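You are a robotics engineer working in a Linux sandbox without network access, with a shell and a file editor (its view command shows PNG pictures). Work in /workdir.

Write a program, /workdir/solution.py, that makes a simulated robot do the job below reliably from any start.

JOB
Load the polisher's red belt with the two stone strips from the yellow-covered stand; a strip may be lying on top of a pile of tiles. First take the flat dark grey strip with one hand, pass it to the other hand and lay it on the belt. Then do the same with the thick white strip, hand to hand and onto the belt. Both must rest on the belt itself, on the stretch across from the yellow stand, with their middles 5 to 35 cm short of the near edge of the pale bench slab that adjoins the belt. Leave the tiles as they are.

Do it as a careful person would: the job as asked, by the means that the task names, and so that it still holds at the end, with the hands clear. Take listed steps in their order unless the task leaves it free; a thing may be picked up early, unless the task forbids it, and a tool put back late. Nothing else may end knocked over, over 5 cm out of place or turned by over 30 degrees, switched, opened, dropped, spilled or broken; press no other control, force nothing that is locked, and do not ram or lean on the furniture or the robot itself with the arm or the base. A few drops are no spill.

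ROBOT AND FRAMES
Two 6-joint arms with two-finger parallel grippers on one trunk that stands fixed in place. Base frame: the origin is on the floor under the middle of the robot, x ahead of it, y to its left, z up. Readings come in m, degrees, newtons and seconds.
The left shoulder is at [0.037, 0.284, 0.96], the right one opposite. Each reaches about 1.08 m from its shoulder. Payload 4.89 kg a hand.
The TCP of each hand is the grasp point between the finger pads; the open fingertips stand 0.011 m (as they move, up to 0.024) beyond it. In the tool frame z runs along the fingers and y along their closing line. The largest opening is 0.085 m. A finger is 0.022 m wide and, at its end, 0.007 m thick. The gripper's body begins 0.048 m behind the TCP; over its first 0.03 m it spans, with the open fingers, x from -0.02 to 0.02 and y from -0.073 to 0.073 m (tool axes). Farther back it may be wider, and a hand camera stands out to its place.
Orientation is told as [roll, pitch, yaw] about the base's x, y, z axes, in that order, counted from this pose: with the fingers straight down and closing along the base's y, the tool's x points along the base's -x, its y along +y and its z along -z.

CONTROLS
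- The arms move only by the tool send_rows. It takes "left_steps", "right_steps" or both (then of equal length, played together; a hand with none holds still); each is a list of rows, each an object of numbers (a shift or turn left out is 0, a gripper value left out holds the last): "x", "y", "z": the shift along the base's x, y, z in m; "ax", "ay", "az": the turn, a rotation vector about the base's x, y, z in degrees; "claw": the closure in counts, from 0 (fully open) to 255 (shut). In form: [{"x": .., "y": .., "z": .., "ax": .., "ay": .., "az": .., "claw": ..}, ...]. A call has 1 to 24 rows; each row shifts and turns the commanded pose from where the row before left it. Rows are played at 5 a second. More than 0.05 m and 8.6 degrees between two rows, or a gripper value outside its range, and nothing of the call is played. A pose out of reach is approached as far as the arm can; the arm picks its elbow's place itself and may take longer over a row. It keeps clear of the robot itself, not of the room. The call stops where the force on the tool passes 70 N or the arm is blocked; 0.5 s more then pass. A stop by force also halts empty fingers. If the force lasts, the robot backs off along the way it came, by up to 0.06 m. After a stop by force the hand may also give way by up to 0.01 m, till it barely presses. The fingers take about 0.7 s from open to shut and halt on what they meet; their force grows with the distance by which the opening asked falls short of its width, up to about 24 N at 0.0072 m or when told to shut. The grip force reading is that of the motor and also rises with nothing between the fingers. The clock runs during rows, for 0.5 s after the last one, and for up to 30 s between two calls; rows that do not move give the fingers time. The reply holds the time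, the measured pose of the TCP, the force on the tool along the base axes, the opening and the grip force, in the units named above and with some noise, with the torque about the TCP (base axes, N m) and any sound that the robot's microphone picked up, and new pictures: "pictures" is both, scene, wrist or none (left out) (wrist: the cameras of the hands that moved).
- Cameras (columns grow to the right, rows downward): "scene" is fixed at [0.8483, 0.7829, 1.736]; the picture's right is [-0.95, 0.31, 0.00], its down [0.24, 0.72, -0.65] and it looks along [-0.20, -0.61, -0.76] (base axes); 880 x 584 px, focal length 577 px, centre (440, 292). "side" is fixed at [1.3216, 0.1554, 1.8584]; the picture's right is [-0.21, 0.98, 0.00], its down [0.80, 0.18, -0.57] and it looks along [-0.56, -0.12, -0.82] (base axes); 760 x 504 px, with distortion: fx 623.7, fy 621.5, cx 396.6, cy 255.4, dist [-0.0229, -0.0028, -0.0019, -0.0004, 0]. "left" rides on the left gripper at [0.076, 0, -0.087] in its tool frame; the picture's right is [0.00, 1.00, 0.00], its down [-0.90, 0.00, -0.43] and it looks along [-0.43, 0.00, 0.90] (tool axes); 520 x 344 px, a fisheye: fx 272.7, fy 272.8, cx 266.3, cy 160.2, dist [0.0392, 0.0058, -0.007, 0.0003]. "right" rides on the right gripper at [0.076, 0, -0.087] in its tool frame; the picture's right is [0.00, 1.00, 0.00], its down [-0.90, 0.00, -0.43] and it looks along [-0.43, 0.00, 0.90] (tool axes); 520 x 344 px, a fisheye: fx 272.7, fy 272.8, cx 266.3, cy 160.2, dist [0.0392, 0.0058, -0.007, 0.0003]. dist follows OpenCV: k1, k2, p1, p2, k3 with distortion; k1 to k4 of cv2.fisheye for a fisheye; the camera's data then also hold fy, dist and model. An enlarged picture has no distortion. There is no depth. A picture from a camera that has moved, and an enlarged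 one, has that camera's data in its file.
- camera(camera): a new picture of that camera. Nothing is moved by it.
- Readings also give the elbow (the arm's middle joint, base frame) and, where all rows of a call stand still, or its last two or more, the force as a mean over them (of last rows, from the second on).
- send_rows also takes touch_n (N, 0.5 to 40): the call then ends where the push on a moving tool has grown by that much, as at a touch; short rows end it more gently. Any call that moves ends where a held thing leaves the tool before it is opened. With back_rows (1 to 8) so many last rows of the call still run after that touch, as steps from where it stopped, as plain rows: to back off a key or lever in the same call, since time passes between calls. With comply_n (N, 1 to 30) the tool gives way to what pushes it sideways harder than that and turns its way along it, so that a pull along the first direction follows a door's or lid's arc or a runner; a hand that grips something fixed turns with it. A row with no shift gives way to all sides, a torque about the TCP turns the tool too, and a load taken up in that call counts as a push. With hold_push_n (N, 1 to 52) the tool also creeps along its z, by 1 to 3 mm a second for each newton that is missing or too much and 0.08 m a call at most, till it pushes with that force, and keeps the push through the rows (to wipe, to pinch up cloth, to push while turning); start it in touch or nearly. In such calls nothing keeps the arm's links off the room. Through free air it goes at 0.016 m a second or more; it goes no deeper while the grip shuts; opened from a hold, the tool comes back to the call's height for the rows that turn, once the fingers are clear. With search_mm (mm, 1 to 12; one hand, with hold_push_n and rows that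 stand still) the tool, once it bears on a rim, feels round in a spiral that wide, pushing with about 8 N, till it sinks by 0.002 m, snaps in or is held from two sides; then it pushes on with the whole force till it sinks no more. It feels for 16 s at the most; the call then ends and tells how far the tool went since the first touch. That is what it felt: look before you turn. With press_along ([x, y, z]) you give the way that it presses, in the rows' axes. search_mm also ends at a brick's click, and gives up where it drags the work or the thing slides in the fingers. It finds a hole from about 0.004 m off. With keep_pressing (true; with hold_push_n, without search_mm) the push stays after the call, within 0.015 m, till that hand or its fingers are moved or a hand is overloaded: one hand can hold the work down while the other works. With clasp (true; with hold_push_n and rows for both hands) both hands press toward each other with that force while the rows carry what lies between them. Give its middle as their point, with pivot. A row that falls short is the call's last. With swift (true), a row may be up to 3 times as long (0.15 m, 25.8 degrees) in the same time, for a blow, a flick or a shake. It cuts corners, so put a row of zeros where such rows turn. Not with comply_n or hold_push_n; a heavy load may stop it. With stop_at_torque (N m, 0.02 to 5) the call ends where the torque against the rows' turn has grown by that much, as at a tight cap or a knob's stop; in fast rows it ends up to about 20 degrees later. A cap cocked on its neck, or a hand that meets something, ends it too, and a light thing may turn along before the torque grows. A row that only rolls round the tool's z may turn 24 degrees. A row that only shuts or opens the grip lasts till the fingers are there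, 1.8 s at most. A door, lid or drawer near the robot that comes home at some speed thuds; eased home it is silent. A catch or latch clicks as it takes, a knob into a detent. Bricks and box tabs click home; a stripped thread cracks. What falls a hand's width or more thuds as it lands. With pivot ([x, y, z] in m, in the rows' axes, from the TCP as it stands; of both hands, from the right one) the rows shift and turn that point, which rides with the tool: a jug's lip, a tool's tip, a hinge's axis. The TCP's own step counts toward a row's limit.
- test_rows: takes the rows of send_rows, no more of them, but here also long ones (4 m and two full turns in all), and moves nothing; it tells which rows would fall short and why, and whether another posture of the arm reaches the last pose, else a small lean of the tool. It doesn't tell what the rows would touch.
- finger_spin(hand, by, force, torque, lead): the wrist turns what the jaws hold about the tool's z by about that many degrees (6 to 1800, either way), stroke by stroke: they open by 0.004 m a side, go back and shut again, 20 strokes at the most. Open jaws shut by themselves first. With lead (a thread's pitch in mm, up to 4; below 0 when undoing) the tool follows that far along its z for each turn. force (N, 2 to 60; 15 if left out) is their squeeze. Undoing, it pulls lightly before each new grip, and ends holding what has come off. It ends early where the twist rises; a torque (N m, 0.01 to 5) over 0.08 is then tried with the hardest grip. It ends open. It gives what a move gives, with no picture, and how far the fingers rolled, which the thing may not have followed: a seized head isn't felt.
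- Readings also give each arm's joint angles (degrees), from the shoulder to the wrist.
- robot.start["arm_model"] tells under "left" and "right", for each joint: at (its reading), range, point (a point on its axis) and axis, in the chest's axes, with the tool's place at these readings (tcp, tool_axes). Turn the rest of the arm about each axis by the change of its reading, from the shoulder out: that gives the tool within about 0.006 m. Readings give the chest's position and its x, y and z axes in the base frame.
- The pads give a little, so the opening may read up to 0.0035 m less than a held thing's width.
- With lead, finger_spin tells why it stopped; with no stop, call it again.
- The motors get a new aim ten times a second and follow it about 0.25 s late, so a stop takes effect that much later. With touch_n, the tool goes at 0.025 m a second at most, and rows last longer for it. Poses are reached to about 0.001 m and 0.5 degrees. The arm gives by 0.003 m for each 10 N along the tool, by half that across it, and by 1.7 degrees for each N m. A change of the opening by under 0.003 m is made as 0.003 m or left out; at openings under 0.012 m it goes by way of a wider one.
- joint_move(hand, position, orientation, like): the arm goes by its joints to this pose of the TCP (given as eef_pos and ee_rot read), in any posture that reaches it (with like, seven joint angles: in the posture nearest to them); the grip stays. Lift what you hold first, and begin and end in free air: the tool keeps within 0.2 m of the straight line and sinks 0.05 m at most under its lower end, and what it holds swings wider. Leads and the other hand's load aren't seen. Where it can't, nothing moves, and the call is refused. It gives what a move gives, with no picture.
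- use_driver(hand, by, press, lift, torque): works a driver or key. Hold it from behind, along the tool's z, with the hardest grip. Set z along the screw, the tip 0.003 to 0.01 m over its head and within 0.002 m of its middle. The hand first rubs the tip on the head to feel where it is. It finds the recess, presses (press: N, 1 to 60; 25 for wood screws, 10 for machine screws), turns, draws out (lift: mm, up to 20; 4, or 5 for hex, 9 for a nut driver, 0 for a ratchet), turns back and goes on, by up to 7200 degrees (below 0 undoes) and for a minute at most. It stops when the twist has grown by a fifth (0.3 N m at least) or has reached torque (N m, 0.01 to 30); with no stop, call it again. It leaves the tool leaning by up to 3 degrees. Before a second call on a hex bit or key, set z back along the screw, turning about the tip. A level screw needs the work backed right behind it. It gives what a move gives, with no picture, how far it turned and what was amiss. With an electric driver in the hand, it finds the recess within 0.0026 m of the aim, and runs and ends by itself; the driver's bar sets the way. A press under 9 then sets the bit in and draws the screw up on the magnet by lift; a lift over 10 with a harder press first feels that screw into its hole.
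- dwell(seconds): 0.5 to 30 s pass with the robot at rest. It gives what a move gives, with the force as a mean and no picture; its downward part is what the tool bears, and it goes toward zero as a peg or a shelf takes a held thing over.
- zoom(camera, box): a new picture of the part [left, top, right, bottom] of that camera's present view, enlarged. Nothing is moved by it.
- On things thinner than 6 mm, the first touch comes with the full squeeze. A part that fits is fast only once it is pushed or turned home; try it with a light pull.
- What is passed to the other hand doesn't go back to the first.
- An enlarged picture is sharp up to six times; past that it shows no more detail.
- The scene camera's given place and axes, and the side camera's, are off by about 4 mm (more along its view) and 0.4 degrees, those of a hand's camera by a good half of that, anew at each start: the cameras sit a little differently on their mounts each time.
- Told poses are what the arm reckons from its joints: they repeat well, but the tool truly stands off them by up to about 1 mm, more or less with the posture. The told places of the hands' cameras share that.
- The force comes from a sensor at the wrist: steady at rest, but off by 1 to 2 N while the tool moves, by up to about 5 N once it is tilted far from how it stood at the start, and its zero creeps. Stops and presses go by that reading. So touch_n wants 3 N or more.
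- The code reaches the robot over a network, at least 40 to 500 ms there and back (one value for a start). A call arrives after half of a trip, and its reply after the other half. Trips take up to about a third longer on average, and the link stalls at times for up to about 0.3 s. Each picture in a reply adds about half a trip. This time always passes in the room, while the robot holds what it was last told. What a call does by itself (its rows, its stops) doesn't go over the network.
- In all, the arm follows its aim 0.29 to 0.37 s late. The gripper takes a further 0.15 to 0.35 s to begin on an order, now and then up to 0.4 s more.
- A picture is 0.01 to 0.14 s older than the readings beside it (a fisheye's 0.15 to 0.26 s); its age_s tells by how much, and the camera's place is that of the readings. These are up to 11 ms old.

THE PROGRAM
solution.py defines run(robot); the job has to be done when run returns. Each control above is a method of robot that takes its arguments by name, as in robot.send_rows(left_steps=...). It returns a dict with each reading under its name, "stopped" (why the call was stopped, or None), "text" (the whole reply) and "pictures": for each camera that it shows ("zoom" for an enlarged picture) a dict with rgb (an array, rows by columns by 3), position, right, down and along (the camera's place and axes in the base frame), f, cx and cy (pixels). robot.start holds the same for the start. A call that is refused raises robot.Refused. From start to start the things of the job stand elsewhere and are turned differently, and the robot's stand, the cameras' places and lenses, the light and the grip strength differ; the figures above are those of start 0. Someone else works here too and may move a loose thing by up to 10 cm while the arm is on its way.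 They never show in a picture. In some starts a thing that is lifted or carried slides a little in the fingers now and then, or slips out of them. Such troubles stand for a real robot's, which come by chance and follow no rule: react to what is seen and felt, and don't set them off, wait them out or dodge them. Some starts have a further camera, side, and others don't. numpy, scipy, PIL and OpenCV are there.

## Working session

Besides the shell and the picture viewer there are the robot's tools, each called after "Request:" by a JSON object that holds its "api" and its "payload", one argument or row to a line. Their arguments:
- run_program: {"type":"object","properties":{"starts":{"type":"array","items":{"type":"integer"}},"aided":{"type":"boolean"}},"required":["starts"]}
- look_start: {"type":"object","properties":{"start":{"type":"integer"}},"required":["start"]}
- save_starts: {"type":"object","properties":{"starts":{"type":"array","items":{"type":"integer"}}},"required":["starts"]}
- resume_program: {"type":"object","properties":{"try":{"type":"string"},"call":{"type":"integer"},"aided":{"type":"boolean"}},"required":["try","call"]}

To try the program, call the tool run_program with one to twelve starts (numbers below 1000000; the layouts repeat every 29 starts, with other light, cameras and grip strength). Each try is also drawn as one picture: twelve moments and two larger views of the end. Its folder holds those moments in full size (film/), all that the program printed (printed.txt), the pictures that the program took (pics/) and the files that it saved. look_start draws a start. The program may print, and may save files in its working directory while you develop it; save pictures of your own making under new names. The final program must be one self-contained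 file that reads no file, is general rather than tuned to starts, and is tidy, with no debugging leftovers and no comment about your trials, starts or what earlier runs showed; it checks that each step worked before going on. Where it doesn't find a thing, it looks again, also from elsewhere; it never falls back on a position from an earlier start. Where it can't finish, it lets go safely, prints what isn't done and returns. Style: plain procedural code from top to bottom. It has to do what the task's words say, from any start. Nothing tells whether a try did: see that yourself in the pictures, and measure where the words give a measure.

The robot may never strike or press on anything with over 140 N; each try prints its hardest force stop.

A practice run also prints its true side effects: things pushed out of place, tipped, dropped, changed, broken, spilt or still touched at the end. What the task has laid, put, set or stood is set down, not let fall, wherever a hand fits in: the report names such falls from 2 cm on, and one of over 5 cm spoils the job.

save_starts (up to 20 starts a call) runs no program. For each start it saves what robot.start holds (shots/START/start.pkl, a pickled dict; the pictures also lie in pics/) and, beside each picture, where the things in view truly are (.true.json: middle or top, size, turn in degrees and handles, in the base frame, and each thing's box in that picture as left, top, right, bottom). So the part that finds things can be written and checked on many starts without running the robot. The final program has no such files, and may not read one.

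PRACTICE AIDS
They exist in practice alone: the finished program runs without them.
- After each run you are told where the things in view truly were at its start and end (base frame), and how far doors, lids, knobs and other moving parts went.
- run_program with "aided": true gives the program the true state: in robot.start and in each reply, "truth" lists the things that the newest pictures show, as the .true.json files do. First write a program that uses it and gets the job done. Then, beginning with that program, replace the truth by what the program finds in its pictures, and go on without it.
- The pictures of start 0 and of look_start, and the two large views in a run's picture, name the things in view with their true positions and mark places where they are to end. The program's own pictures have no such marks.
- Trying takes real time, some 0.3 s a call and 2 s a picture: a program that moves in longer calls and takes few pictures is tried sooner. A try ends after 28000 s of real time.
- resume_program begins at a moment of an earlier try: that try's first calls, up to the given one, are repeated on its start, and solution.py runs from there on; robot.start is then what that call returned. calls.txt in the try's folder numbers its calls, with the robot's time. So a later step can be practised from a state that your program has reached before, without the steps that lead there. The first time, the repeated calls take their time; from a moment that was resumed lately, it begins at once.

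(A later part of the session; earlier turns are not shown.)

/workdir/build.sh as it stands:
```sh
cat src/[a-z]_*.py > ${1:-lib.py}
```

```bash
cd /workdir && sh build.sh solution.py && cp solution.py v/final_v4.py && awk 'length>120' solution.py | wc -l; grep -nE 'truth|open\(|pickle|DEBUG|FAULT' solution.py; wc solution.py; cat solution.py
```

```text
0
  877  5450 42793 solution.py
"""Load the polisher's belt with the dark and the white stone strip, each passed from hand to hand.

A hand's pose is [x, y, z, yaw, lean]: lean tips the hand back toward its camera.
A strip's pose is [x, y, z, yaw, pitch] of its middle. Metres and degrees throughout.
"""
import itertools

import cv2
import numpy as np
from scipy import ndimage
from scipy.spatial import cKDTree
from scipy.spatial.transform import Rotation

# Size is length, width, thickness. Each strip stands out, darker or brighter, in one colour channel.
# The lane is its distance from the belt's centre line, counted toward the stand.
DARK = {"name": "dark grey strip", "size": (0.201, 0.020, 0.012), "channel": 0, "sign": -1,
        "least_score": 0.48, "grip_offsets": (0.03, 0.045, 0.06, 0.075), "lane": -0.026}
WHITE = {"name": "white strip", "size": (0.239, 0.026, 0.030), "channel": 2, "sign": 1,
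         "least_score": 0.41, "grip_offsets": (0.03, 0.04), "lane": 0.024}

UP = np.array([0.0, 0.0, 1.0])
SIDE = {"left": 1, "right": -1}
SHOULDER_Y = 0.284
FULL_OPENING = 0.085
LEAN = 18.0            # leaning apart, both hands fit on one strip
TAKER_OFFSET = 0.03    # the second hand grips this far from the strip's middle
TAKER_DEPTH = 0.003    # and its fingertips reach this far under the strip
PASS_AHEAD = 0.52      # the strips change hands this far in front of the robot
WAIT_BACK = 0.33       # while its lane isn't free, the white strip waits this far back on the belt

latest = {}            # the robot's newest readings
told_to_shut = {}      # for each hand, whether its last order was to grip


class Unfinished(Exception):
    """A step cannot be completed."""


# ---------------------------------------------------------------- geometry

def heading(yaw):
    return np.array([np.cos(np.radians(yaw)), np.sin(np.radians(yaw)), 0.0])


def wrap(angle, period=360.0):
    return (angle + period / 2) % period - period / 2


def shifted(pose, shift):
    return np.array([*(pose[:3] + shift), *pose[3:]])


def strip_axes(poses):
    """Length, width and thickness directions of strip poses, as the columns of matrices."""
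    poses = np.asarray(poses, float)
    angles = np.stack([-poses[..., 4], poses[..., 3]], -1)
    return Rotation.from_euler("yz", angles, degrees=True).as_matrix()


def tool_axes(pose):
    return strip_axes(pose) @ np.diag([-1.0, 1.0, -1.0])


def backed_off(pose, distance):
    return shifted(pose, -distance * tool_axes(pose)[:, 2])


def read_pose(readings, hand):
    """Place and axes of a tool as the readings tell them."""
    turn = Rotation.from_euler("xyz", readings[hand + "_ee_rot"], degrees=True).as_matrix()
    return np.array(readings[hand + "_eef_pos"], float), turn @ np.diag([-1.0, 1.0, -1.0])


def box_points(low, high, spacing):
    sides = [np.linspace(a, b, int(np.ceil((b - a) / spacing)) + 1) for a, b in zip(low, high)]
    return np.stack(np.meshgrid(*sides), -1).reshape(-1, 3)


def strip_points(strip, pose):
    half = np.array(strip["size"]) / 2
    return pose[:3] + box_points(-half, half, 0.01) @ strip_axes(pose).T


def finger_reach(opening):
    """How far the fingertips stand beyond the TCP; they swing forward as they shut."""
    return np.interp(opening, [0.02, 0.032, 0.045, 0.065, 0.085], [0.024, 0.023, 0.0215, 0.0175, 0.011])


def tip_drop(opening, lean):
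    """How far the lowest corner of a fingertip lies under the TCP."""
    lean = np.radians(abs(lean))
    return finger_reach(opening) * np.cos(lean) + 0.011 * np.sin(lean)


def finger_points(opening, spacing):
    """Points that fill the fingers and the palm, in tool axes."""
    pad, tip = opening / 2, finger_reach(opening)
    finger = np.vstack([box_points((-0.011, pad, tip - 0.038), (0.011, pad + 0.013, tip), spacing),
                        box_points((-0.018, pad, tip - 0.062), (0.018, pad + 0.033, tip - 0.038), spacing)])
    palm = box_points((-0.02, -0.068, -0.09), (0.02, 0.068, -0.045), spacing)
    return np.vstack([finger, finger * [1, -1, 1], palm])


def hand_points(opening):
    """Points on the whole hand with its camera and wrist, in tool axes."""
    wrist = [0.04 * heading(a) - z * UP for a in range(0, 360, 20) for z in np.arange(0.09, 0.31, 0.012)]
    camera = box_points((0.04, -0.018, -0.12), (0.1, 0.018, -0.075), 0.012)
    plug = box_points((-0.056, -0.018, -0.12), (-0.04, 0.018, -0.075), 0.012)
    return np.vstack([finger_points(opening, 0.012), wrist, camera, plug])


# ---------------------------------------------------------------- pictures

def project(view, points):
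    """Pixels of points in the base frame; far outside the picture if the camera can't see them."""
    rays = np.asarray(points, np.float32) - view["position"].astype(np.float32)
    x, y, z = (rays @ np.asarray(view[axis], np.float32) for axis in ("right", "down", "along"))
    k = [float(value) for value in view.get("dist", np.zeros(5))]
    if view.get("model") == "fisheye":
        radius = np.hypot(x, y) + 1e-9
        angle = np.arctan2(radius, z)
        a2 = angle * angle
        scale = angle * (1 + a2 * (k[0] + a2 * (k[1] + a2 * (k[2] + a2 * k[3])))) / radius
        x, y, ahead = x * scale, y * scale, angle < 1.35
    else:
        x, y = x / np.maximum(z, 0.01), y / np.maximum(z, 0.01)
        r2 = x * x + y * y
        scale, ahead = 1 + r2 * (k[0] + r2 * (k[1] + r2 * k[4])), (z > 0.01) & (r2 < 2)
        x, y = (x * scale + 2 * k[2] * x * y + k[3] * (r2 + 2 * x * x),
                y * scale + 2 * k[3] * x * y + k[2] * (r2 + 2 * y * y))
    columns = np.where(ahead, view["f"] * x + view["cx"], -1000)
    rows = np.where(ahead, view.get("fy", view["f"]) * y + view["cy"], -1000)
    return columns.astype(np.float32), rows.astype(np.float32)


def sample(view, layer, points):
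    """Values of one of a view's layers at a table of points; NaN where they aren't seen."""
    return cv2.remap(view[layer], *project(view, points), cv2.INTER_LINEAR, borderValue=(np.nan,) * 4)


def make_view(picture, readings):
    """A picture with its layers: log colour, yellow and red, all blanked where fingers are in the way."""
    view = dict(picture, position=np.asarray(picture["position"], float))
    rgb = cv2.GaussianBlur(np.asarray(picture["rgb"], np.float32), (0, 0), 0.8)
    hidden = np.zeros(rgb.shape[:2], np.uint8)
    for hand in SIDE:
        place, axes = read_pose(readings, hand)
        points = place + finger_points(readings[hand + "_opening"], 0.004) @ axes.T
        radii = 0.002 * view["f"] / np.linalg.norm(points - view["position"], axis=1)
        for column, row, radius in zip(*project(view, points), radii):
            cv2.circle(hidden, (int(column), int(row)), int(radius + 1), 1, -1)
    hue, saturation, value = cv2.split(cv2.cvtColor(rgb, cv2.COLOR_RGB2HSV))
    view["yellow"] = ((hue > 40) & (hue < 80) & (saturation > 0.16) & (value > 90)).astype(np.float32)
    view["red"] = ((abs(wrap(hue - 345)) < 18) & (saturation > 0.45) & (value > 60)).astype(np.float32)
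    view["ground"] = view["yellow"] + view["red"]
    view["colour"] = np.log(rgb + 12)
    view["peak"] = np.percentile(view["colour"].mean(-1), 99.9)
    for layer in ("yellow", "red", "ground", "colour"):
        view[layer][hidden > 0] = np.nan
    return view


def plane(centre, yaw, half_length, half_width, cell):
    """A level grid of points: rows run across the heading, columns along it."""
    along = np.arange(-half_length, half_length + cell / 2, cell)
    across = np.arange(-half_width, half_width + cell / 2, cell)
    return centre + along[None, :, None] * heading(yaw) + across[:, None, None] * heading(yaw + 90)


def inside(area, grid):
    """Which points of a grid along the base's axes lie in a convex area."""
    corners = np.round((area - grid[0, 0, :2]) / (grid[0, 1, 0] - grid[0, 0, 0])).astype(np.int32)
    return cv2.fillConvexPoly(np.zeros(grid.shape[:2], np.uint8), corners, 1)


def inset(area, pose):
    """How far within the rim of an area a pose lies; below 0 outside it."""
    return cv2.pointPolygonTest(area, tuple(pose[:2]), True)


def mean_seen(layers, least=1):
    """Mean over the first axis of what is seen; NaN where fewer than `least` values are."""
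    layers = np.asarray(layers)
    count = np.isfinite(layers).sum(0)
    return np.where(count >= least, np.nansum(layers, 0) / np.maximum(count, 1), np.nan).astype(np.float32)


# ---------------------------------------------------------------- finding a strip

def outline_contrast(view, strip, poses, gap):
    """Colour step across the silhouette of a strip in each pose: 20 points on each side, 3 on each end."""
    half = np.array(strip["size"]) / 2
    rim = [(a * half[0], s * half[1], 0, s) for s in (-1, 1) for a in np.linspace(-0.95, 0.95, 20)]
    rim += [(s * half[0], a * half[1], s, 0) for s in (-1, 1) for a in (-0.5, 0, 0.5)]
    spot, outward = np.hsplit(np.array(rim), 2)
    axes = strip_axes(poses)
    flat, upward = axes[:, :, :2].transpose(0, 2, 1), axes[:, None, :, 2]
    eye = np.einsum("nij,nj->ni", flat, view["position"] - poses[:, :3])
    face_shows = ((eye[:, None] - spot) * outward).sum(-1, keepdims=True) > 0
    points = poses[:, None, :3] + spot @ flat + np.where(face_shows, -half[2], half[2]) * upward
    sight = points - view["position"]
    normal = np.cross(sight, np.cross(upward, outward @ flat))
    reach = np.maximum(gap, 1.5 / view["f"] * np.linalg.norm(sight, axis=-1, keepdims=True))
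    normal *= reach / np.linalg.norm(normal, axis=-1, keepdims=True)
    step = sample(view, "colour", points - normal) - sample(view, "colour", points + normal)
    return np.sqrt((step ** 2).mean(-1))


def spine_points(strip, poses):
    """For each pose, 20 points along the middle of the strip's top."""
    spine = np.linspace([-0.475, 0, 0.5], [0.475, 0, 0.5], 20) * strip["size"]
    return poses[:, None, :3] + spine @ strip_axes(poses).transpose(0, 2, 1)


def outline_score(views, strip, poses, gap):
    """0 to 1 for each pose: how well the strip's outline, both of its sides at once, shows in the pictures."""
    spine = spine_points(strip, poses)
    total, weight = 0.0, 0.0
    for view in views:
        contrast = outline_contrast(view, strip, poses, gap)
        edge = contrast / (contrast + 0.12)
        stone = 1 - sample(view, "ground", spine)
        marks = np.hstack([np.sqrt(edge[:, :20] * edge[:, 20:40]) * stone, edge[:, 40:]])
        total = total + np.nansum(marks, 1)
        weight = weight + 0.7 * np.isfinite(marks).sum(1) + 0.3 * marks.shape[1]
    return total / weight


def best_nearby(views, strip, pose, offsets, gap):
    """The best fit, with its score, among all combinations of offsets along, across, up, in yaw and in pitch."""
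    pattern = np.array(list(itertools.product(*offsets)), float)
    poses = pose + np.hstack([pattern[:, :3] @ strip_axes(pose).T, pattern[:, 3:]])
    scores = outline_score(views, strip, poses, gap)
    return poses[np.argmax(scores)], float(scores.max())


def refine(views, strip, pose, free_height):
    """Climb from a rough pose of a lying strip to the one that fits best."""
    for step, gap in ((0.004, 0.005), (0.002, 0.0035), (0.001, 0.002)):
        steps = np.array([0, -step, step])
        offsets = [0], steps, steps if free_height else [0], steps * 500, [0]
        for _ in range(4):
            pose, _ = best_nearby(views, strip, pose, offsets, gap)
        pose, score = best_nearby(views, strip, pose, (np.arange(-12, 13) * step, [0], [0], [0], [0]), gap)
    return pose, score


def ridge_candidates(views, strip, area, levels):
    """Poses in an area at which the pictures, overlaid at the height of the strip's top, show a bar of its size."""
    length, width, thickness = strip["size"]
    cell = 0.003
    flank, run = round((width / 2 + 0.006) / cell), round((length - 0.012) / cell) | 1
    centre, radius = cv2.minEnclosingCircle(area)
    radius += length / 2
    found = []
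    for level in levels:
        grid = plane(np.array([*centre, level + thickness]), 0, radius, radius, cell)
        layers = [strip["sign"] * sample(view, "colour", grid)[..., strip["channel"]]
                  - 0.3 * sample(view, "ground", grid) for view in views]
        overlay = mean_seen(layers)
        layers = [layer - np.nan_to_num(mean_seen((layer - overlay).ravel())) for layer in layers]
        overlay = mean_seen(layers, least=(len(views) + 1) // 2)
        allowed = inside(area, grid)
        middle = (len(grid) - 1) / 2
        for yaw in range(0, 180, 3):
            turn = cv2.getRotationMatrix2D((middle, middle), yaw, 1)
            image = cv2.warpAffine(overlay, turn, overlay.shape, borderValue=np.nan)
            inner = np.minimum(np.roll(image, flank - 3, 0), np.roll(image, 3 - flank, 0))
            ridge = inner - np.maximum(np.roll(image, flank, 0), np.roll(image, -flank, 0))
            response = cv2.blur(np.nan_to_num(ridge / (abs(ridge) + 0.1)), (run, 1))
            _, strength, _, (column, row) = cv2.minMaxLoc(response * cv2.warpAffine(allowed, turn, overlay.shape))
            place = grid[0, 0] + radius * np.array([1, 1, 0]) - UP * thickness / 2
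            place += cell * ((column - middle) * heading(yaw) + (row - middle) * heading(yaw + 90))
            found.append((strength, np.array([*place, yaw, 0])))
    chosen = []
    for _, pose in sorted(found, key=lambda entry: -entry[0])[:300]:
        if len(chosen) < 10 and not any(same_place(pose, other, 0.012, 8) for other in chosen):
            chosen.append(pose)
    return chosen


def same_place(pose, other, shift, turn):
    """Whether two strip poses agree; along the strip they may differ three times as much."""
    gap = (pose - other)[:3] @ strip_axes(other) / [3, 1, 1]
    return np.linalg.norm(gap) < shift and abs(wrap(pose[3] - other[3], 180)) < turn


def has_its_tone(views, strip, pose):
    """Whether the top of a strip in this pose is as light as it should be: only white is near the pictures' peak."""
    tones = [sample(view, "colour", spine_points(strip, pose[None])).mean(-1) - view["peak"] for view in views]
    return strip["sign"] * (mean_seen(np.ravel(tones)) + 0.2) > 0


def find_strip(views, strip, area, levels):
    """The pose of a strip that lies in an area on one of the levels, or None."""
    fits = [refine(views, strip, pose, len(levels) > 1) for pose in ridge_candidates(views, strip, area, levels)]
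    for pose, score in sorted(fits, key=lambda fit: -fit[1]):
        if inset(area, pose) >= 0 and score >= strip["least_score"] and has_its_tone(views, strip, pose):
            return pose
    return None


def still_there(view, strip, pose):
    """A strip's pose, corrected by a close look; None if it no longer lies there."""
    seen, score = refine([view], strip, pose, False)
    return seen if score > 0.52 and same_place(seen, pose, 0.01, 4) else None


def held_pose(before, after, strip, expected):
    """How a strip sits in the fingers, from two pictures of one place, without it and with it; None if not seen."""
< truncated lines 313-576 >
...   path = [shifted(grip, 0.12 * UP), shifted(grip, 0.045 * UP), grip]
        if reachable(robot, room["taker"], [shifted(pose, 0.01 * heading(room["yaw"])) for pose in path]):
            return path
    raise Unfinished("the stretch of the belt is out of reach")


def short_of_slab(room, pose):
    return (room["edge"] - pose[:3]) @ heading(room["yaw"])


def lies_along(room, strip, pose, lane, margin):
    """Whether a strip is on the stretch of the belt that is asked for, with both ends within a margin of a lane."""
    if pose is None or strip is room["slipped"]:
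        return False
    ends = pose[:3] + np.outer([-0.5, 0.5], heading(pose[3])) * strip["size"][0]
    return abs((ends - room["edge"]) @ room["toward"] - lane).max() < margin and 0.09 < short_of_slab(room, pose) < 0.33


def leaves_room(room, dark):
    """Whether the dark strip, in this pose, is in its own lane and so leaves the other one free."""
    return lies_along(room, DARK, dark, DARK["lane"], 0.012)


def strip_to_mend(room, poses):
    """The strip that has to be laid anew next; None if the job, as far as it has gone, is in order."""
    if len(poses) == 1:
        return None if leaves_room(room, poses[0]) else DARK
    dark, white = poses
    if lies_along(room, DARK, dark, 0, 0.045) and lies_along(room, WHITE, white, 0, 0.045):
        gaps = cKDTree(strip_points(DARK, dark)[:, :2]).query(spine_points(WHITE, white[None])[0, :, :2])[0]
        if gaps.min() > WHITE["size"][1] / 2 - 0.002:
            return None
    white_waits = white is not None and short_of_slab(room, white) > 0.45
    return DARK if white_waits and not leaves_room(room, dark) else WHITE


# ---------------------------------------------------------------- the steps

def find_room(robot):
    """Roughly where the belt and the stand are, and which hand serves which."""
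    views = [make_view(picture, latest) for picture in robot.start["pictures"].values()]
    layout = rough_layout(views)
    for spread in (0.3, 0.55):
        if layout is None:
            for hand, side in SIDE.items():
                views += look_from(robot, hand, [np.array([0.5, spread * side, hand_pose(hand)[2] + 0.03, 0, 15])])
            layout = rough_layout(views)
    if layout is None:
        raise Unfinished("the belt and the stand were not both found")
    belt, stand = layout
    yaw = long_axis(belt)
    side = np.sign((stand.mean(0) - belt.mean(0)) @ heading(yaw + 90))
    giver, taker = ("left", "right") if side > 0 else ("right", "left")
    return {"views": views, "belt": belt.mean(0), "stand": stand, "yaw": yaw, "side": side,
            "giver": giver, "taker": taker, "cruise": belt[0, 2] + 0.31}


def near_end(points, yaw):
    """The middle of the end of a patch that is turned to the robot."""
    along, across = points @ heading(yaw), points @ heading(yaw + 90)
    middle = np.percentile(across, [2, 98]).mean()
    return np.percentile(along, 2) * heading(yaw) + middle * heading(yaw + 90) + points[0, 2] * UP


def measure_belt(robot, room):
    """The belt's centre line across from the stand, and the point on it where the slab begins."""
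    along = heading(room["yaw"])
    start = room["belt"] + ((near_end(room["stand"], room["yaw"]) - room["belt"]) @ along) * along
    views = []
    for ahead in (0.0, 0.12, -0.12):
        offsets = [(ahead, across * room["side"]) for across in (-0.08, 0.04, 0.18)]
        views += look_from(robot, room["taker"], poses_about(start, room["yaw"], offsets, start[2] + 0.27, 22))
        belt = fit_belt(views, start + 0.15 * along, room["yaw"])
        if belt is None:
            continue
        middle, yaw = belt
        origin = middle + ((start - middle) @ heading(yaw)) * heading(yaw)
        toward = room["side"] * heading(yaw + 90)
        distance = slab_edge(views + room["views"], origin, yaw, toward)
        if distance is not None:
            room.update(yaw=yaw, toward=toward, edge=origin + distance * heading(yaw))
            return
    raise Unfinished("the belt's centre line or the slab's edge was not found")


def update_stand(room, views):
    """Take the stand's outline from new views, if they show it."""
    centre = room["stand"].mean(0)
    if len(views) > 1:
        centre[2] = best_level(views, "yellow", centre, 0.3, centre[2] + np.arange(-0.08, 0.06, 0.004))
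    stand = largest_patch(views, "yellow", centre, 0.5, 20)
    if stand is not None:
        room["stand"] = stand


def search_stand(robot, room, strip):
    """A strip's pose on the stand or on a pile, the stand's outline, and the points of what stands around."""
    hand, offsets = room["giver"], [(0.0, 0.0), (0.1, -0.13), (0.17, -0.02), (0.1, 0.1)]
    set_opening(robot, hand, FULL_OPENING)
    for ahead, turn in ((0.0, 0), (-0.05, 35), (0.15, -35)):
        point = near_end(room["stand"], room["yaw"]) + ahead * heading(room["yaw"])
        poses = poses_about(point, room["yaw"] + turn, offsets, room["cruise"], 0)
        views = look_from(robot, hand, poses, avoid_glare=True)
        update_stand(room, views)
        area, table = cv2.convexHull(np.float32(room["stand"][:, :2]))[:, 0], room["stand"][0, 2]
        levels = table + np.arange(-0.016, 0.24, 0.008)
        pose = find_strip(views, strip, area, levels)
        if pose is not None:
            break
    else:
        raise Unfinished(f"the {strip['name']} was not found on the stand")
    white = pose if strip is WHITE else find_strip(views, WHITE, area, levels)
    piled = white is not None and white[2] > table + 0.08
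    top = white[2] - WHITE["size"][2] / 2 if piled else table + 0.25
    obstacles = obstacle_points(views, area, pose[2] - strip["size"][2] / 2, top)
    if strip is DARK and white is not None:
        obstacles = np.vstack([obstacles, strip_points(WHITE, white)])
    return pose, area, obstacles


def grip_lying(robot, hand, strip, grip, blocked):
    """Feel down to what a strip lies on, and shut the fingers just clear of that."""
    travel(robot, hand, [shifted(grip, UP * (hand_pose(hand) - grip)[2])])
    felt = not move(robot, hand, shifted(grip, -0.012 * UP), 0.003, touch=4)
    lowest = hand_pose(hand)
    if lowest[2] > grip[2] + 0.45 * strip["size"][2] + 0.003 * min(len(blocked), 2):
        blocked.append(grip)
        return
    travel(robot, hand, [shifted(lowest, UP * (0.003 if felt else 0.01))])
    set_opening(robot, hand, 0)
    if not holds(hand) or latest[hand + "_opening"] > strip["size"][1] + 0.008:
        set_opening(robot, hand, strip["size"][1] + 0.025)


def pick_up(robot, hand, strip, plan, blocked):
    """Go down to a strip, grip it and lift it. False, with the hand back up, if it has moved or slipped."""
    top, aside, above, grip = plan["path"]
    travel(robot, hand, [top])
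    set_opening(robot, hand, strip["size"][1] + 0.025)
    if move(robot, hand, aside, 0.01, touch=5) and move(robot, hand, above, 0.01, touch=5):
        pose = still_there(look(robot, hand, avoid_glare=True), strip, plan["pose"])
        if pose is not None:
            grip_lying(robot, hand, strip, grip_pose(strip, pose, plan["offset"], plan["lean"]), blocked)
    else:
        blocked.append(grip)
    height = max(hand_pose(hand)[2] + 0.01, above[2])
    way_up = [shifted(pose, UP * (height - pose[2])) for pose in (hand_pose(hand), aside)]
    travel(robot, hand, [*way_up, top], 0.02)
    return holds(hand)


def set_down(robot, hand, strip, path, highest=np.inf):
    """Carry a strip along a path, lower it until it rests, let go unless that is too high, and rise.

    Gives the hand's height as the strip came to rest; None if it slipped out on the way.
    """
    travel(robot, hand, path[:-1], 0.03)
    if holds(hand) and move(robot, hand, shifted(path[-1], -0.025 * UP), 0.003, touch=10):
        travel(robot, hand, path[-2::-1])
        raise Unfinished(f"nothing was felt under the {strip['name']}")
    height = hand_pose(hand)[2] if holds(hand) else None
    if height is None or height < highest:
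        set_opening(robot, hand, max(latest[hand + "_opening"], strip["size"][1]) + 0.01)
    travel(robot, hand, path[-2::-1], 0.02)
    return height


def hand_over(robot, room, strip, plan):
    """Pass a strip to the other hand. False if it has slipped out, or sat so badly that it was put back."""
    giver, taker, side = room["giver"], room["taker"], SIDE[room["giver"]]
    opening = strip["size"][1] + 0.025
    expected = np.array([PASS_AHEAD, 0, room["cruise"] - 0.04, -90 * side, 0])
    watch = np.array([*(expected[:3] + [-0.11, -0.11 * side, 0.09]), 45 * side, 40])
    travel(robot, taker, [watch])
    set_opening(robot, taker, FULL_OPENING)
    before = look(robot, taker)
    travel(robot, giver, [grip_pose(strip, expected, plan["offset"], plan["lean"])], 0.03)
    for extra_depth in (0, 0.006, 0.012):
        pose = held_pose(before, look(robot, taker), strip, expected)
        if not holds(giver):
            return False
        if pose is None or pose[4] < -25 or (pose - hand_pose(giver))[:3] @ heading(pose[3]) < 0.018:
            break
        grip = grip_pose(strip, reversed_pose(pose), TAKER_OFFSET, LEAN, TAKER_DEPTH + extra_depth)
        travel(robot, taker, [backed_off(grip, 0.07)])
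        set_opening(robot, taker, opening)
        if move(robot, taker, grip, 0.005, touch=5):
            set_opening(robot, taker, 0)
        if holds(taker) and abs(latest[taker + "_opening"] - latest[giver + "_opening"]) < 0.004:
            set_opening(robot, giver, opening)
            travel(robot, giver, [backed_off(hand_pose(giver), 0.08)], 0.02)
            park(robot, room, giver)
            return holds(taker)
        set_opening(robot, taker, opening)
        travel(robot, taker, [backed_off(grip, 0.07), watch])
        set_opening(robot, taker, FULL_OPENING)
    set_down(robot, giver, strip, plan["path"])
    return False


def search_belt(robot, room, strips):
    """The poses of strips on the belt; None for one that isn't seen there."""
    hand, height = room["taker"], room["edge"][2] + 0.22
    move(robot, hand, poses_about(room["edge"], room["yaw"], [(-0.33, 0)], height, 15)[0])
    set_opening(robot, hand, FULL_OPENING)
    poses = [None] * len(strips)
    for back in (0.33, 0.6, 0.2, 0.46):
        offsets = [(-back, -0.06), (-back, 0.06)]
        views = look_from(robot, hand, poses_about(room["edge"], room["yaw"], offsets, height, 15))
        poses = [find_strip(views, strip, belt_area(room), [room["edge"][2]]) if pose is None else pose
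                 for strip, pose in zip(strips, poses)]
        if all(pose is not None for pose in poses):
            break
    return poses


def lay_on_belt(robot, room, strip, highest=np.inf):
    """Lay the second hand's strip in its lane, or back from there if that isn't free; note if it slipped instead."""
    hand, path, height = room["taker"], room["laying"][strip["name"]], None
    if strip is DARK or leaves_room(room, room["dark"]):
        height = set_down(robot, hand, strip, path, highest)
    if holds(hand):
        height = set_down(robot, hand, strip, [shifted(pose, -WAIT_BACK * heading(room["yaw"])) for pose in path])
    room.update(laid_at=height, slipped=strip if height is None else None)


def check_belt(robot, room, strips):
    """Make sure that the strips lie where they should; one that doesn't, or that slipped out, is laid anew."""
    hand, blocked = room["taker"], []
    for repairs_left in range(5, -1, -1):
        poses = search_belt(robot, room, strips)
        room["dark"] = poses[0]
        strip = strip_to_mend(room, poses)
        if strip is None:
            return
        pose = poses.pop(strips.index(strip))
        if pose is None or not repairs_left:
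            raise Unfinished(f"the {strip['name']} is not seen in its place on the belt")
        other = WHITE if strip is DARK else DARK
        obstacles = np.vstack([np.empty((0, 3)), *(strip_points(other, seen) for seen in poses if seen is not None)])
        plan = plan_pick(robot, hand, strip, pose, belt_area(room), obstacles, pose[2] + 0.12, blocked)
        room["carried"] = strip
        if pick_up(robot, hand, strip, plan, blocked):
            lay_on_belt(robot, room, strip)


def load(robot, room, strip):
    """Take a strip from the stand, pass it over and lay it on the belt."""
    blocked = []
    for _ in range(6):
        pose, area, obstacles = search_stand(robot, room, strip)
        plan = plan_pick(robot, room["giver"], strip, pose, area, obstacles, room["cruise"], blocked)
        room.update(carried=strip, way_back=plan["path"])
        if pick_up(robot, room["giver"], strip, plan, blocked) and hand_over(robot, room, strip, plan):
            break
    else:
        raise Unfinished(f"the {strip['name']} could not be picked up")
    if strip is DARK:
        lay_on_belt(robot, room, strip)
    else:
        beside = shifted(room["laying"][strip["name"]][0], 0.07 * room["toward"])
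        travel(robot, room["taker"], [beside], 0.03)
        room["dark"] = still_there(look(robot, room["taker"]), DARK, room["dark"])
        lay_on_belt(robot, room, strip, highest=room["laid_at"] + DARK["size"][2] / 2)


def let_go(robot, room):
    """Put down whatever is still held: on the belt, or back where it came from."""
    strip = room["carried"]
    try:
        if holds(room["giver"]) and holds(room["taker"]):
            set_opening(robot, room["giver"], FULL_OPENING)
            move(robot, room["giver"], shifted(hand_pose(room["giver"]), 0.08 * UP))
        if holds(room["taker"]):
            park(robot, room, room["giver"])
            lay_on_belt(robot, room, strip)
        elif holds(room["giver"]):
            set_down(robot, room["giver"], strip, room["way_back"])
    except (Unfinished, robot.Refused) as trouble:
        print(f"The {strip['name']} could not be put down: {trouble}.")


def run(robot):
    latest.update(robot.start)
    told_to_shut.update(left=False, right=False)
    room, laid = {}, []
    try:
        room = find_room(robot)
        first_look = poses_about(near_end(room["stand"], room["yaw"]), room["yaw"], [(0.1, 0)], room["cruise"], 0)
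        update_stand(room, look_from(robot, room["giver"], first_look, avoid_glare=True))
        measure_belt(robot, room)
        room["laying"] = {each["name"]: plan_laying(robot, room, each) for each in (DARK, WHITE)}
        for strip in (DARK, WHITE):
            load(robot, room, strip)
            check_belt(robot, room, laid + [strip])
            laid.append(strip)
        park(robot, room, room["taker"])
        print("Both strips lie on the belt.")
    except (Unfinished, robot.Refused) as trouble:
        if "carried" in room:
            let_go(robot, room)
        missing = " and the ".join(each["name"] for each in (DARK, WHITE) if each not in laid)
        undone = f"laying the {missing} on the belt" if missing else "drawing the hand back"
        print(f"Stopped: {trouble}. Not done, or not checked: {undone}.")
```

Request:
{"api": "run_program", "payload": {
  "starts": [4001,4002,4003,4004,4005,4006,4007,4008,4009,4010,4011,4012]
}}

```text
start 4001: the program ran to its end; ended at 239 s after 131 calls; force stops 0; side effects: none; picture: runs/037_start4001/film.png
truly, at the start (base frame, m): broken stone strip middle [0.664, 0.409, 0.806], turned -98.0 degrees; start of the belt top [0.8, -0.406, 0.83], turned -90.0 degrees; stone strip middle [0.869, 0.415, 0.984], turned 0.0 degrees
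truly, at the end (base frame, m): broken stone strip middle [0.792, -0.439, 0.836], turned 0.0 degrees; start of the belt top [0.8, -0.406, 0.83], turned -90.0 degrees; stone strip middle [0.79, -0.39, 0.845], turned 180.0 degrees
truly, parts that move: far guide roller turns from 0 (shut) to 360 (open) degrees: 0 at the start, 0 to 0 on the way, 0 at the end; near guide roller turns from 0 (shut) to 360 (open) degrees: 0 at the start, 0 to 0 on the way, 0 at the end; tail drum turns from 0 (shut) to 360 (open) degrees: 0 at the start, 0 to 0 on the way, 0 at the end
Both strips lie on the belt.

start 4002: the program ran to its end; ended at 227 s after 130 calls; force stops 0; side effects: none; picture: runs/037_start4002/film.png
truly, at the start (base frame, m): broken stone strip middle [0.665, 0.429, 0.806], turned -100.0 degrees; start of the belt top [0.8, -0.406, 0.83], turned -90.0 degrees; stone strip middle [0.869, 0.415, 0.984], turned 0.0 degrees
truly, at the end (base frame, m): broken stone strip middle [0.823, -0.441, 0.836], turned 1.0 degrees; start of the belt top [0.8, -0.406, 0.83], turned -90.0 degrees; stone strip middle [0.822, -0.391, 0.845], turned -179.0 degrees
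truly, parts that move: far guide roller turns from 0 (shut) to 360 (open) degrees: 0 at the start, 0 to 0 on the way, 0 at the end; near guide roller turns from 0 (shut) to 360 (open) degrees: 0 at the start, 0 to 0 on the way, 0 at the end
Both strips lie on the belt.

start 4003: the program ran to its end; ended at 249 s after 131 calls; force stops 0; side effects: none; picture: runs/037_start4003/film.png
truly, at the start (base frame, m): broken stone strip middle [0.684, 0.414, 0.806], turned -98.0 degrees; start of the belt top [0.8, -0.406, 0.83], turned -90.0 degrees; stone strip middle [0.869, 0.415, 0.984], turned 0.0 degrees; raw tile middle [0.868, 0.422, 0.964], turned -85.0 degrees
truly, at the end (base frame, m): broken stone strip middle [0.826, -0.442, 0.836], turned 0.0 degrees; start of the belt top [0.8, -0.406, 0.83], turned -90.0 degrees; stone strip middle [0.824, -0.391, 0.845], turned 179.0 degrees
truly, parts that move: far guide roller turns from 0 (shut) to 360 (open) degrees: 0 at the start, 0 to 0 on the way, 0 at the end; near guide roller turns from 0 (shut) to 360 (open) degrees: 0 at the start, 0 to 0 on the way, 0 at the end
Both strips lie on the belt.

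start 4004: the program ran to its end; ended at 237 s after 130 calls; force stops 0; side effects: none; picture: runs/037_start4004/film.png
truly, at the start (base frame, m): broken stone strip middle [0.727, 0.395, 0.806], turned 65.0 degrees; start of the belt top [0.85, -0.406, 0.83], turned -90.0 degrees; stone strip middle [0.919, 0.415, 0.984], turned 0.0 degrees
truly, at the end (base frame, m): broken stone strip middle [0.878, -0.44, 0.836], turned -180.0 degrees; start of the belt top [0.85, -0.406, 0.83], turned -90.0 degrees; stone strip middle [0.878, -0.391, 0.845], turned -180.0 degrees
truly, parts that move: far guide roller turns from 0 (shut) to 360 (open) degrees: 0 at the start, 0 to 0 on the way, 0 at the end; near guide roller turns from 0 (shut) to 360 (open) degrees: 0 at the start, 0 to 0 on the way, 0 at the end
Both strips lie on the belt.

start 4005: the program ran to its end; ended at 236 s after 132 calls; force stops 0; side effects: none; picture: runs/037_start4005/film.png
truly, at the start (base frame, m): broken stone strip middle [0.755, 0.375, 0.806], turned 50.0 degrees; start of the belt top [0.85, -0.406, 0.83], turned -90.0 degrees; stone strip middle [0.919, 0.415, 0.984], turned 0.0 degrees
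truly, at the end (base frame, m): broken stone strip middle [0.875, -0.446, 0.836], turned 179.0 degrees; start of the belt top [0.85, -0.406, 0.83], turned -90.0 degrees; stone strip middle [0.879, -0.396, 0.845], turned 180.0 degrees
truly, parts that move: far guide roller turns from 0 (shut) to 360 (open) degrees: 0 at the start, 0 to 0 on the way, 0 at the end; near guide roller turns from 0 (shut) to 360 (open) degrees: 0 at the start, 0 to 0 on the way, 0 at the end
Both strips lie on the belt.

start 4006: the program ran to its end; ended at 611 s after 284 calls; force stops 0; side effects: none; picture: runs/037_start4006/film.png
truly, at the start (base frame, m): broken stone strip middle [0.699, 0.38, 0.806], turned 58.0 degrees; start of the belt top [0.8, -0.406, 0.83], turned -90.0 degrees; stone strip middle [0.869, 0.415, 0.984], turned 0.0 degrees
truly, at the end (base frame, m): broken stone strip middle [0.819, -0.44, 0.84], turned 180.0 degrees; start of the belt top [0.8, -0.406, 0.83], turned -90.0 degrees; stone strip middle [0.821, -0.389, 0.845], turned 180.0 degrees
truly, parts that move: far guide roller turns from 0 (shut) to 360 (open) degrees: 0 at the start, 0 to 0 on the way, 0 at the end; near guide roller turns from 0 (shut) to 360 (open) degrees: 0 at the start, 0 to 0 on the way, 0 at the end
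Both strips lie on the belt.

start 4007: the program ran to its end; ended at 235 s after 131 calls; force stops 0; side effects: none; picture: runs/037_start4007/film.png
truly, at the start (base frame, m): broken stone strip middle [0.671, 0.383, 0.806], turned -92.0 degrees; start of the belt top [0.8, -0.406, 0.83], turned -90.0 degrees; stone strip middle [0.869, 0.415, 0.984], turned 0.0 degrees
truly, at the end (base frame, m): broken stone strip middle [0.82, -0.438, 0.836], turned 0.0 degrees; start of the belt top [0.8, -0.406, 0.83], turned -90.0 degrees; stone strip middle [0.821, -0.387, 0.845], turned -180.0 degrees
truly, parts that move: far guide roller turns from 0 (shut) to 360 (open) degrees: 0 at the start, 0 to 0 on the way, 0 at the end; near guide roller turns from 0 (shut) to 360 (open) degrees: 0 at the start, 0 to 0 on the way, 0 at the end
Both strips lie on the belt.

start 4008: the program ran to its end; ended at 317 s after 157 calls; force stops 0; side effects: none; picture: runs/037_start4008/film.png
truly, at the start (base frame, m): broken stone strip middle [0.688, 0.448, 0.806], turned 87.0 degrees; start of the belt top [0.8, -0.406, 0.83], turned -90.0 degrees; stone strip middle [0.869, 0.415, 0.984], turned 0.0 degrees
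truly, at the end (base frame, m): broken stone strip middle [0.821, -0.443, 0.836], turned 179.0 degrees; start of the belt top [0.8, -0.406, 0.83], turned -90.0 degrees; stone strip middle [0.822, -0.393, 0.845], turned 180.0 degrees
truly, parts that move: far guide roller turns from 0 (shut) to 360 (open) degrees: 0 at the start, 0 to 0 on the way, 0 at the end; near guide roller turns from 0 (shut) to 360 (open) degrees: 0 at the start, 0 to 0 on the way, 0 at the end
Both strips lie on the belt.

start 4009: the program ran to its end; ended at 250 s after 131 calls; force stops 0; side effects: none; picture: runs/037_start4009/film.png
truly, at the start (base frame, m): broken stone strip middle [0.68, 0.344, 0.806], turned -83.0 degrees; start of the belt top [0.8, -0.456, 0.83], turned -90.0 degrees; stone strip middle [0.869, 0.365, 0.984], turned 0.0 degrees; raw tile middle [0.868, 0.371, 0.964], turned -85.0 degrees
truly, at the end (base frame, m): broken stone strip middle [0.824, -0.493, 0.836], turned 0.0 degrees; start of the belt top [0.8, -0.456, 0.83], turned -90.0 degrees; stone strip middle [0.823, -0.444, 0.845], turned 180.0 degrees
truly, parts that move: far guide roller turns from 0 (shut) to 360 (open) degrees: 0 at the start, 0 to 0 on the way, 0 at the end; near guide roller turns from 0 (shut) to 360 (open) degrees: 0 at the start, 0 to 0 on the way, 0 at the end
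Both strips lie on the belt.

start 4010: the program ran to its end; ended at 246 s after 130 calls; force stops 0; side effects: none; picture: runs/037_start4010/film.png
truly, at the start (base frame, m): broken stone strip middle [0.686, 0.373, 0.806], turned -108.0 degrees; start of the belt top [0.8, -0.456, 0.83], turned -90.0 degrees; stone strip middle [0.869, 0.365, 0.984], turned 0.0 degrees; raw tile middle [0.868, 0.372, 0.964], turned -85.0 degrees; raw tile middle [0.877, 0.37, 0.954], turned -87.0 degrees
truly, at the end (base frame, m): broken stone strip middle [0.825, -0.49, 0.836], turned 0.0 degrees; start of the belt top [0.8, -0.456, 0.83], turned -90.0 degrees; stone strip middle [0.827, -0.44, 0.845], turned 179.0 degrees
truly, parts that move: far guide roller turns from 0 (shut) to 360 (open) degrees: 0 at the start, 0 to 0 on the way, 0 at the end; near guide roller turns from 0 (shut) to 360 (open) degrees: 0 at the start, 0 to 0 on the way, 0 at the end
Both strips lie on the belt.

start 4011: the program ran to its end; ended at 230 s after 131 calls; force stops 0; side effects: none; picture: runs/037_start4011/film.png
truly, at the start (base frame, m): broken stone strip middle [0.755, 0.356, 0.806], turned -84.0 degrees; start of the belt top [0.85, -0.456, 0.83], turned -90.0 degrees; stone strip middle [0.919, 0.365, 0.984], turned 0.0 degrees
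truly, at the end (base frame, m): broken stone strip middle [0.871, -0.492, 0.836], turned -1.0 degrees; start of the belt top [0.85, -0.456, 0.83], turned -90.0 degrees; stone strip middle [0.871, -0.443, 0.845], turned 180.0 degrees
truly, parts that move: near guide roller turns from 0 (shut) to 360 (open) degrees: 0 at the start, 0 to 0 on the way, 0 at the end
Both strips lie on the belt.

start 4012: the program ran to its end; ended at 346 s after 160 calls; force stops 0; side effects: none; picture: runs/037_start4012/film.png
truly, at the start (base frame, m): broken stone strip middle [0.712, 0.431, 0.806], turned 91.0 degrees; start of the belt top [0.85, -0.406, 0.83], turned -90.0 degrees; stone strip middle [0.919, 0.415, 0.984], turned 0.0 degrees
truly, at the end (base frame, m): broken stone strip middle [0.873, -0.444, 0.836], turned -180.0 degrees; start of the belt top [0.85, -0.406, 0.83], turned -90.0 degrees; stone strip middle [0.874, -0.394, 0.845], turned 180.0 degrees
truly, parts that move: far guide roller turns from 0 (shut) to 360 (open) degrees: 0 at the start, 0 to 0 on the way, 0 at the end; near guide roller turns from 0 (shut) to 360 (open) degrees: 0 at the start, 0 to 0 on the way, 0 at the end
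Both strips lie on the belt.
```

View /workdir/runs/037_start4006/film.png

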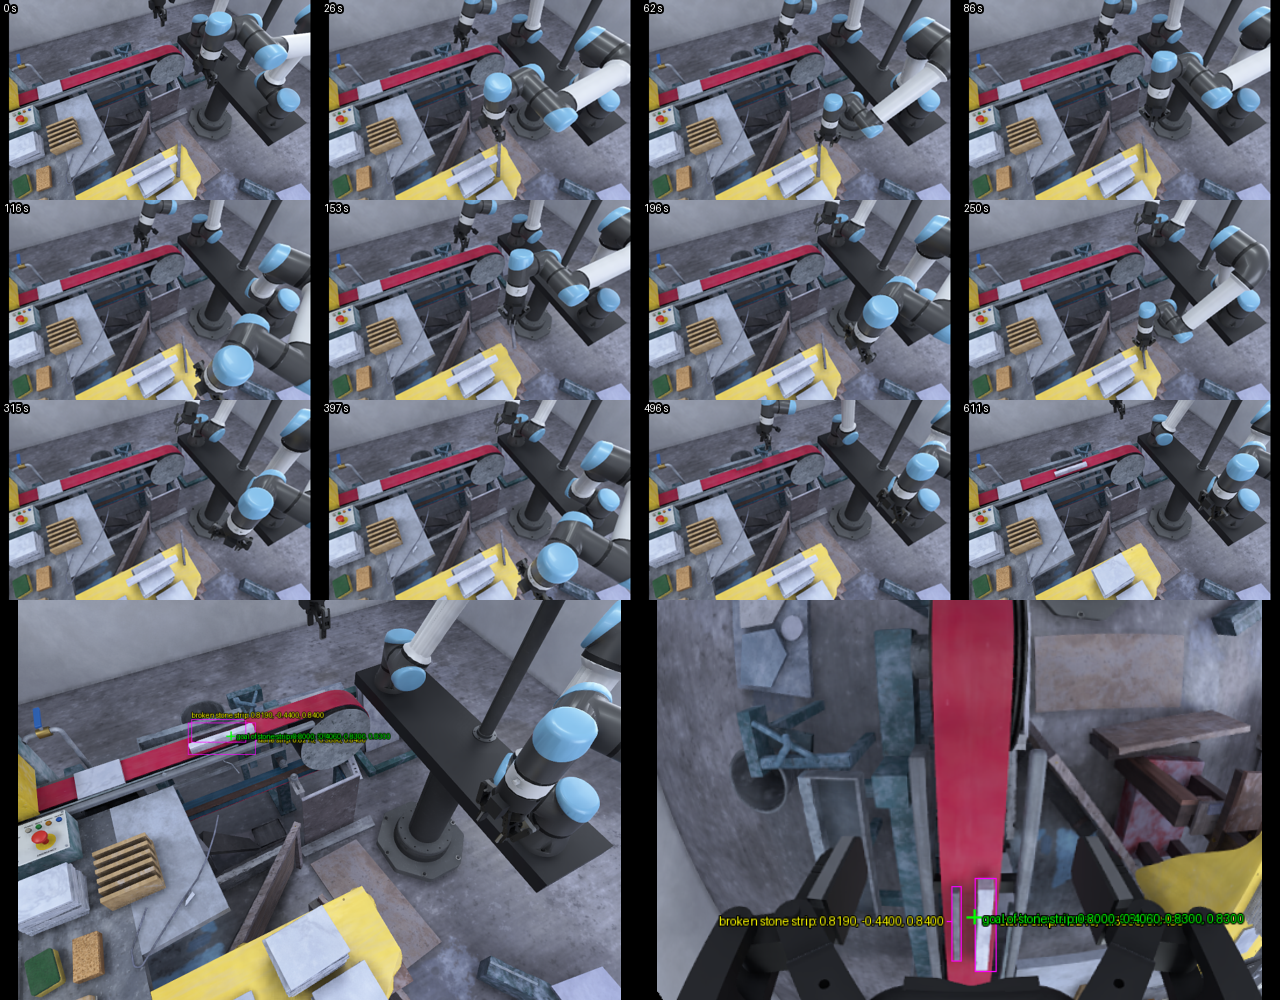

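```bash
cd /workdir && ls runs/037_start4006 runs/037_start4006/film && cat runs/037_start4006/printed.txt && cut -c1-170 runs/037_start4006/calls.txt | head -300
```

```text
runs/037_start4006:
calls.txt
film
film.png
pics
printed.txt
solution.py

runs/037_start4006/film:
00_0s.png
01_26s.png
02_62s.png
03_86s.png
04_116s.png
05_153s.png
06_196s.png
07_250s.png
08_315s.png
09_397s.png
10_496s.png
11_611s.png
Both strips lie on the belt.
1 2.8 s send_rows
2 4.0 s dwell
3 4.4 s camera
4 7.0 s send_rows
5 8.3 s dwell
6 8.6 s camera
7 10.2 s send_rows
8 11.6 s dwell
9 11.9 s camera
10 13.9 s send_rows
11 15.2 s dwell
12 15.5 s camera
13 16.1 s test_rows
14 16.4 s test_rows
15 18.3 s send_rows
16 20.2 s send_rows
17 21.4 s dwell
18 21.7 s camera
19 24.7 s send_rows
20 26.0 s dwell
21 26.3 s camera
22 29.1 s send_rows
23 30.4 s dwell
24 30.6 s camera
25 33.4 s send_rows
26 34.6 s dwell
27 34.9 s camera
28 45.4 s test_rows
29 48.1 s send_rows
30 51.4 s send_rows
31 61.7 s send_rows
32 63.5 s send_rows
33 65.6 s send_rows
34 66.8 s dwell
35 67.1 s camera
36 68.5 s send_rows
37 73.7 s send_rows
38 74.9 s send_rows
39 77.2 s send_rows
40 78.7 s send_rows
41 80.0 s send_rows
42 81.4 s send_rows
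43 83.3 s dwell
44 86.2 s send_rows
45 89.2 s send_rows
46 91.8 s send_rows
47 93.1 s dwell
48 93.5 s camera
49 96.4 s send_rows
50 97.7 s dwell
51 98.0 s camera
52 99.9 s send_rows
53 101.2 s dwell
54 101.5 s camera
55 104.3 s send_rows
56 105.6 s dwell
57 105.9 s camera
58 115.8 s test_rows
59 119.6 s send_rows
60 122.1 s send_rows
61 132.6 s send_rows
62 134.3 s send_rows
63 135.4 s send_rows
64 136.8 s dwell
65 137.1 s camera
66 138.4 s send_rows
67 143.6 s send_rows
68 144.8 s send_rows
69 147.3 s send_rows
70 148.8 s send_rows
71 149.9 s send_rows
72 153.4 s send_rows
73 155.7 s send_rows
74 157.7 s send_rows
75 159.0 s dwell
76 159.3 s camera
77 164.9 s send_rows
78 166.2 s dwell
79 166.5 s camera
80 172.4 s send_rows
81 175.1 s send_rows
82 176.2 s send_rows
83 181.5 s send_rows
84 184.2 s send_rows
85 185.8 s send_rows
86 186.9 s send_rows
87 190.4 s send_rows
88 192.9 s send_rows
89 195.9 s send_rows
90 197.2 s dwell
91 197.5 s camera
92 200.5 s send_rows
93 201.8 s dwell
94 202.1 s camera
95 204.8 s send_rows
96 206.1 s dwell
97 206.4 s camera
98 208.4 s send_rows
99 209.7 s dwell
100 210.0 s camera
101 218.8 s test_rows
102 222.6 s send_rows
103 225.1 s send_rows
104 235.4 s send_rows
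105 237.1 s send_rows
106 238.2 s send_rows
107 239.5 s dwell
108 239.8 s camera
109 241.1 s send_rows
110 246.4 s send_rows
111 247.5 s send_rows
112 250.4 s send_rows
113 251.9 s send_rows
114 253.0 s send_rows
115 256.6 s send_rows
116 257.8 s send_rows
117 259.7 s send_rows
118 261.1 s dwell
119 261.5 s camera
120 267.2 s send_rows
121 268.6 s dwell
122 268.8 s camera
123 274.6 s send_rows
124 277.3 s send_rows
125 278.4 s send_rows
126 283.7 s send_rows
127 286.1 s send_rows
128 287.6 s send_rows
129 288.7 s send_rows
130 292.2 s send_rows
131 295.1 s send_rows
132 298.1 s send_rows
133 299.4 s dwell
134 299.7 s camera
135 301.8 s send_rows
136 303.1 s dwell
137 303.4 s camera
138 305.3 s send_rows
139 306.6 s dwell
140 306.9 s camera
141 308.9 s send_rows
142 310.2 s dwell
143 310.5 s camera
144 315.5 s send_rows
145 316.8 s dwell
146 317.1 s camera
147 320.0 s send_rows
148 321.3 s dwell
149 321.7 s camera
150 324.4 s send_rows
151 325.7 s dwell
152 326.0 s camera
153 328.7 s send_rows
154 330.0 s dwell
155 330.3 s camera
156 337.7 s test_rows
157 340.2 s send_rows
158 342.8 s send_rows
159 353.3 s send_rows
160 355.1 s send_rows
161 356.2 s send_rows
162 357.4 s dwell
163 357.8 s camera
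164 359.1 s send_rows
165 364.1 s send_rows
166 365.6 s send_rows
167 366.9 s send_rows
168 370.6 s send_rows
169 373.1 s send_rows
170 376.0 s send_rows
171 377.3 s dwell
172 377.7 s camera
173 379.8 s send_rows
174 381.1 s dwell
175 381.4 s camera
176 383.4 s send_rows
177 384.7 s dwell
178 385.0 s camera
179 386.9 s send_rows
180 388.2 s dwell
181 388.5 s camera
182 396.8 s test_rows
183 399.8 s send_rows
184 402.2 s send_rows
185 412.8 s send_rows
186 414.5 s send_rows
187 415.6 s send_rows
188 417.0 s dwell
189 417.3 s camera
190 418.5 s send_rows
191 423.8 s send_rows
192 425.0 s send_rows
193 427.7 s send_rows
194 429.3 s send_rows
195 430.6 s send_rows
196 434.1 s send_rows
197 435.3 s send_rows
198 437.2 s send_rows
199 438.6 s dwell
200 438.9 s camera
201 444.6 s send_rows
202 446.0 s dwell
203 446.4 s camera
204 449.2 s send_rows
205 451.7 s send_rows
206 455.6 s send_rows
207 458.6 s send_rows
208 460.9 s send_rows
209 462.7 s send_rows
210 466.4 s send_rows
211 470.9 s send_rows
212 472.5 s send_rows
213 476.7 s send_rows
214 479.2 s send_rows
215 480.6 s send_rows
216 482.3 s send_rows
217 484.0 s send_rows
218 486.7 s send_rows
219 488.0 s send_rows
220 489.4 s dwell
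221 489.7 s camera
222 491.6 s send_rows
223 492.9 s dwell
224 493.2 s camera
225 496.1 s send_rows
226 498.2 s send_rows
227 499.5 s dwell
228 499.9 s camera
229 501.9 s send_rows
230 503.2 s dwell
231 503.6 s camera
232 505.5 s send_rows
233 506.7 s dwell
234 507.1 s camera
235 509.1 s send_rows
236 510.4 s dwell
237 510.7 s camera
238 514.9 s test_rows
239 517.7 s send_rows
240 520.8 s send_rows
241 524.5 s send_rows
242 525.6 s send_rows
243 526.9 s dwell
244 527.2 s camera
245 528.6 s send_rows
246 534.4 s send_rows
247 536.1 s send_rows
248 537.3 s send_rows
249 539.8 s send_rows
250 541.5 s send_rows
251 542.6 s send_rows
252 544.3 s send_rows
253 547.4 s send_rows
254 549.4 s send_rows
255 550.8 s dwell
256 551.1 s camera
257 555.6 s send_rows
258 557.0 s dwell
259 557.3 s camera
260 559.9 s send_rows
261 562.4 s send_rows
262 566.4 s send_rows
263 568.9 s send_rows
264 571.4 s send_rows
265 573.1 s send_rows
266 576.8 s send_rows
267 581.4 s send_rows
268 582.7 s dwell
269 583.0 s camera
270 584.6 s send_rows
271 586.1 s send_rows
272 590.5 s send_rows
273 593.9 s send_rows
274 595.4 s send_rows
275 597.2 s send_rows
276 598.9 s send_rows
277 601.6 s send_rows
278 602.9 s send_rows
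279 604.2 s dwell
280 604.6 s camera
281 606.3 s send_rows
282 607.6 s dwell
283 607.9 s camera
284 611.0 s send_rows
```

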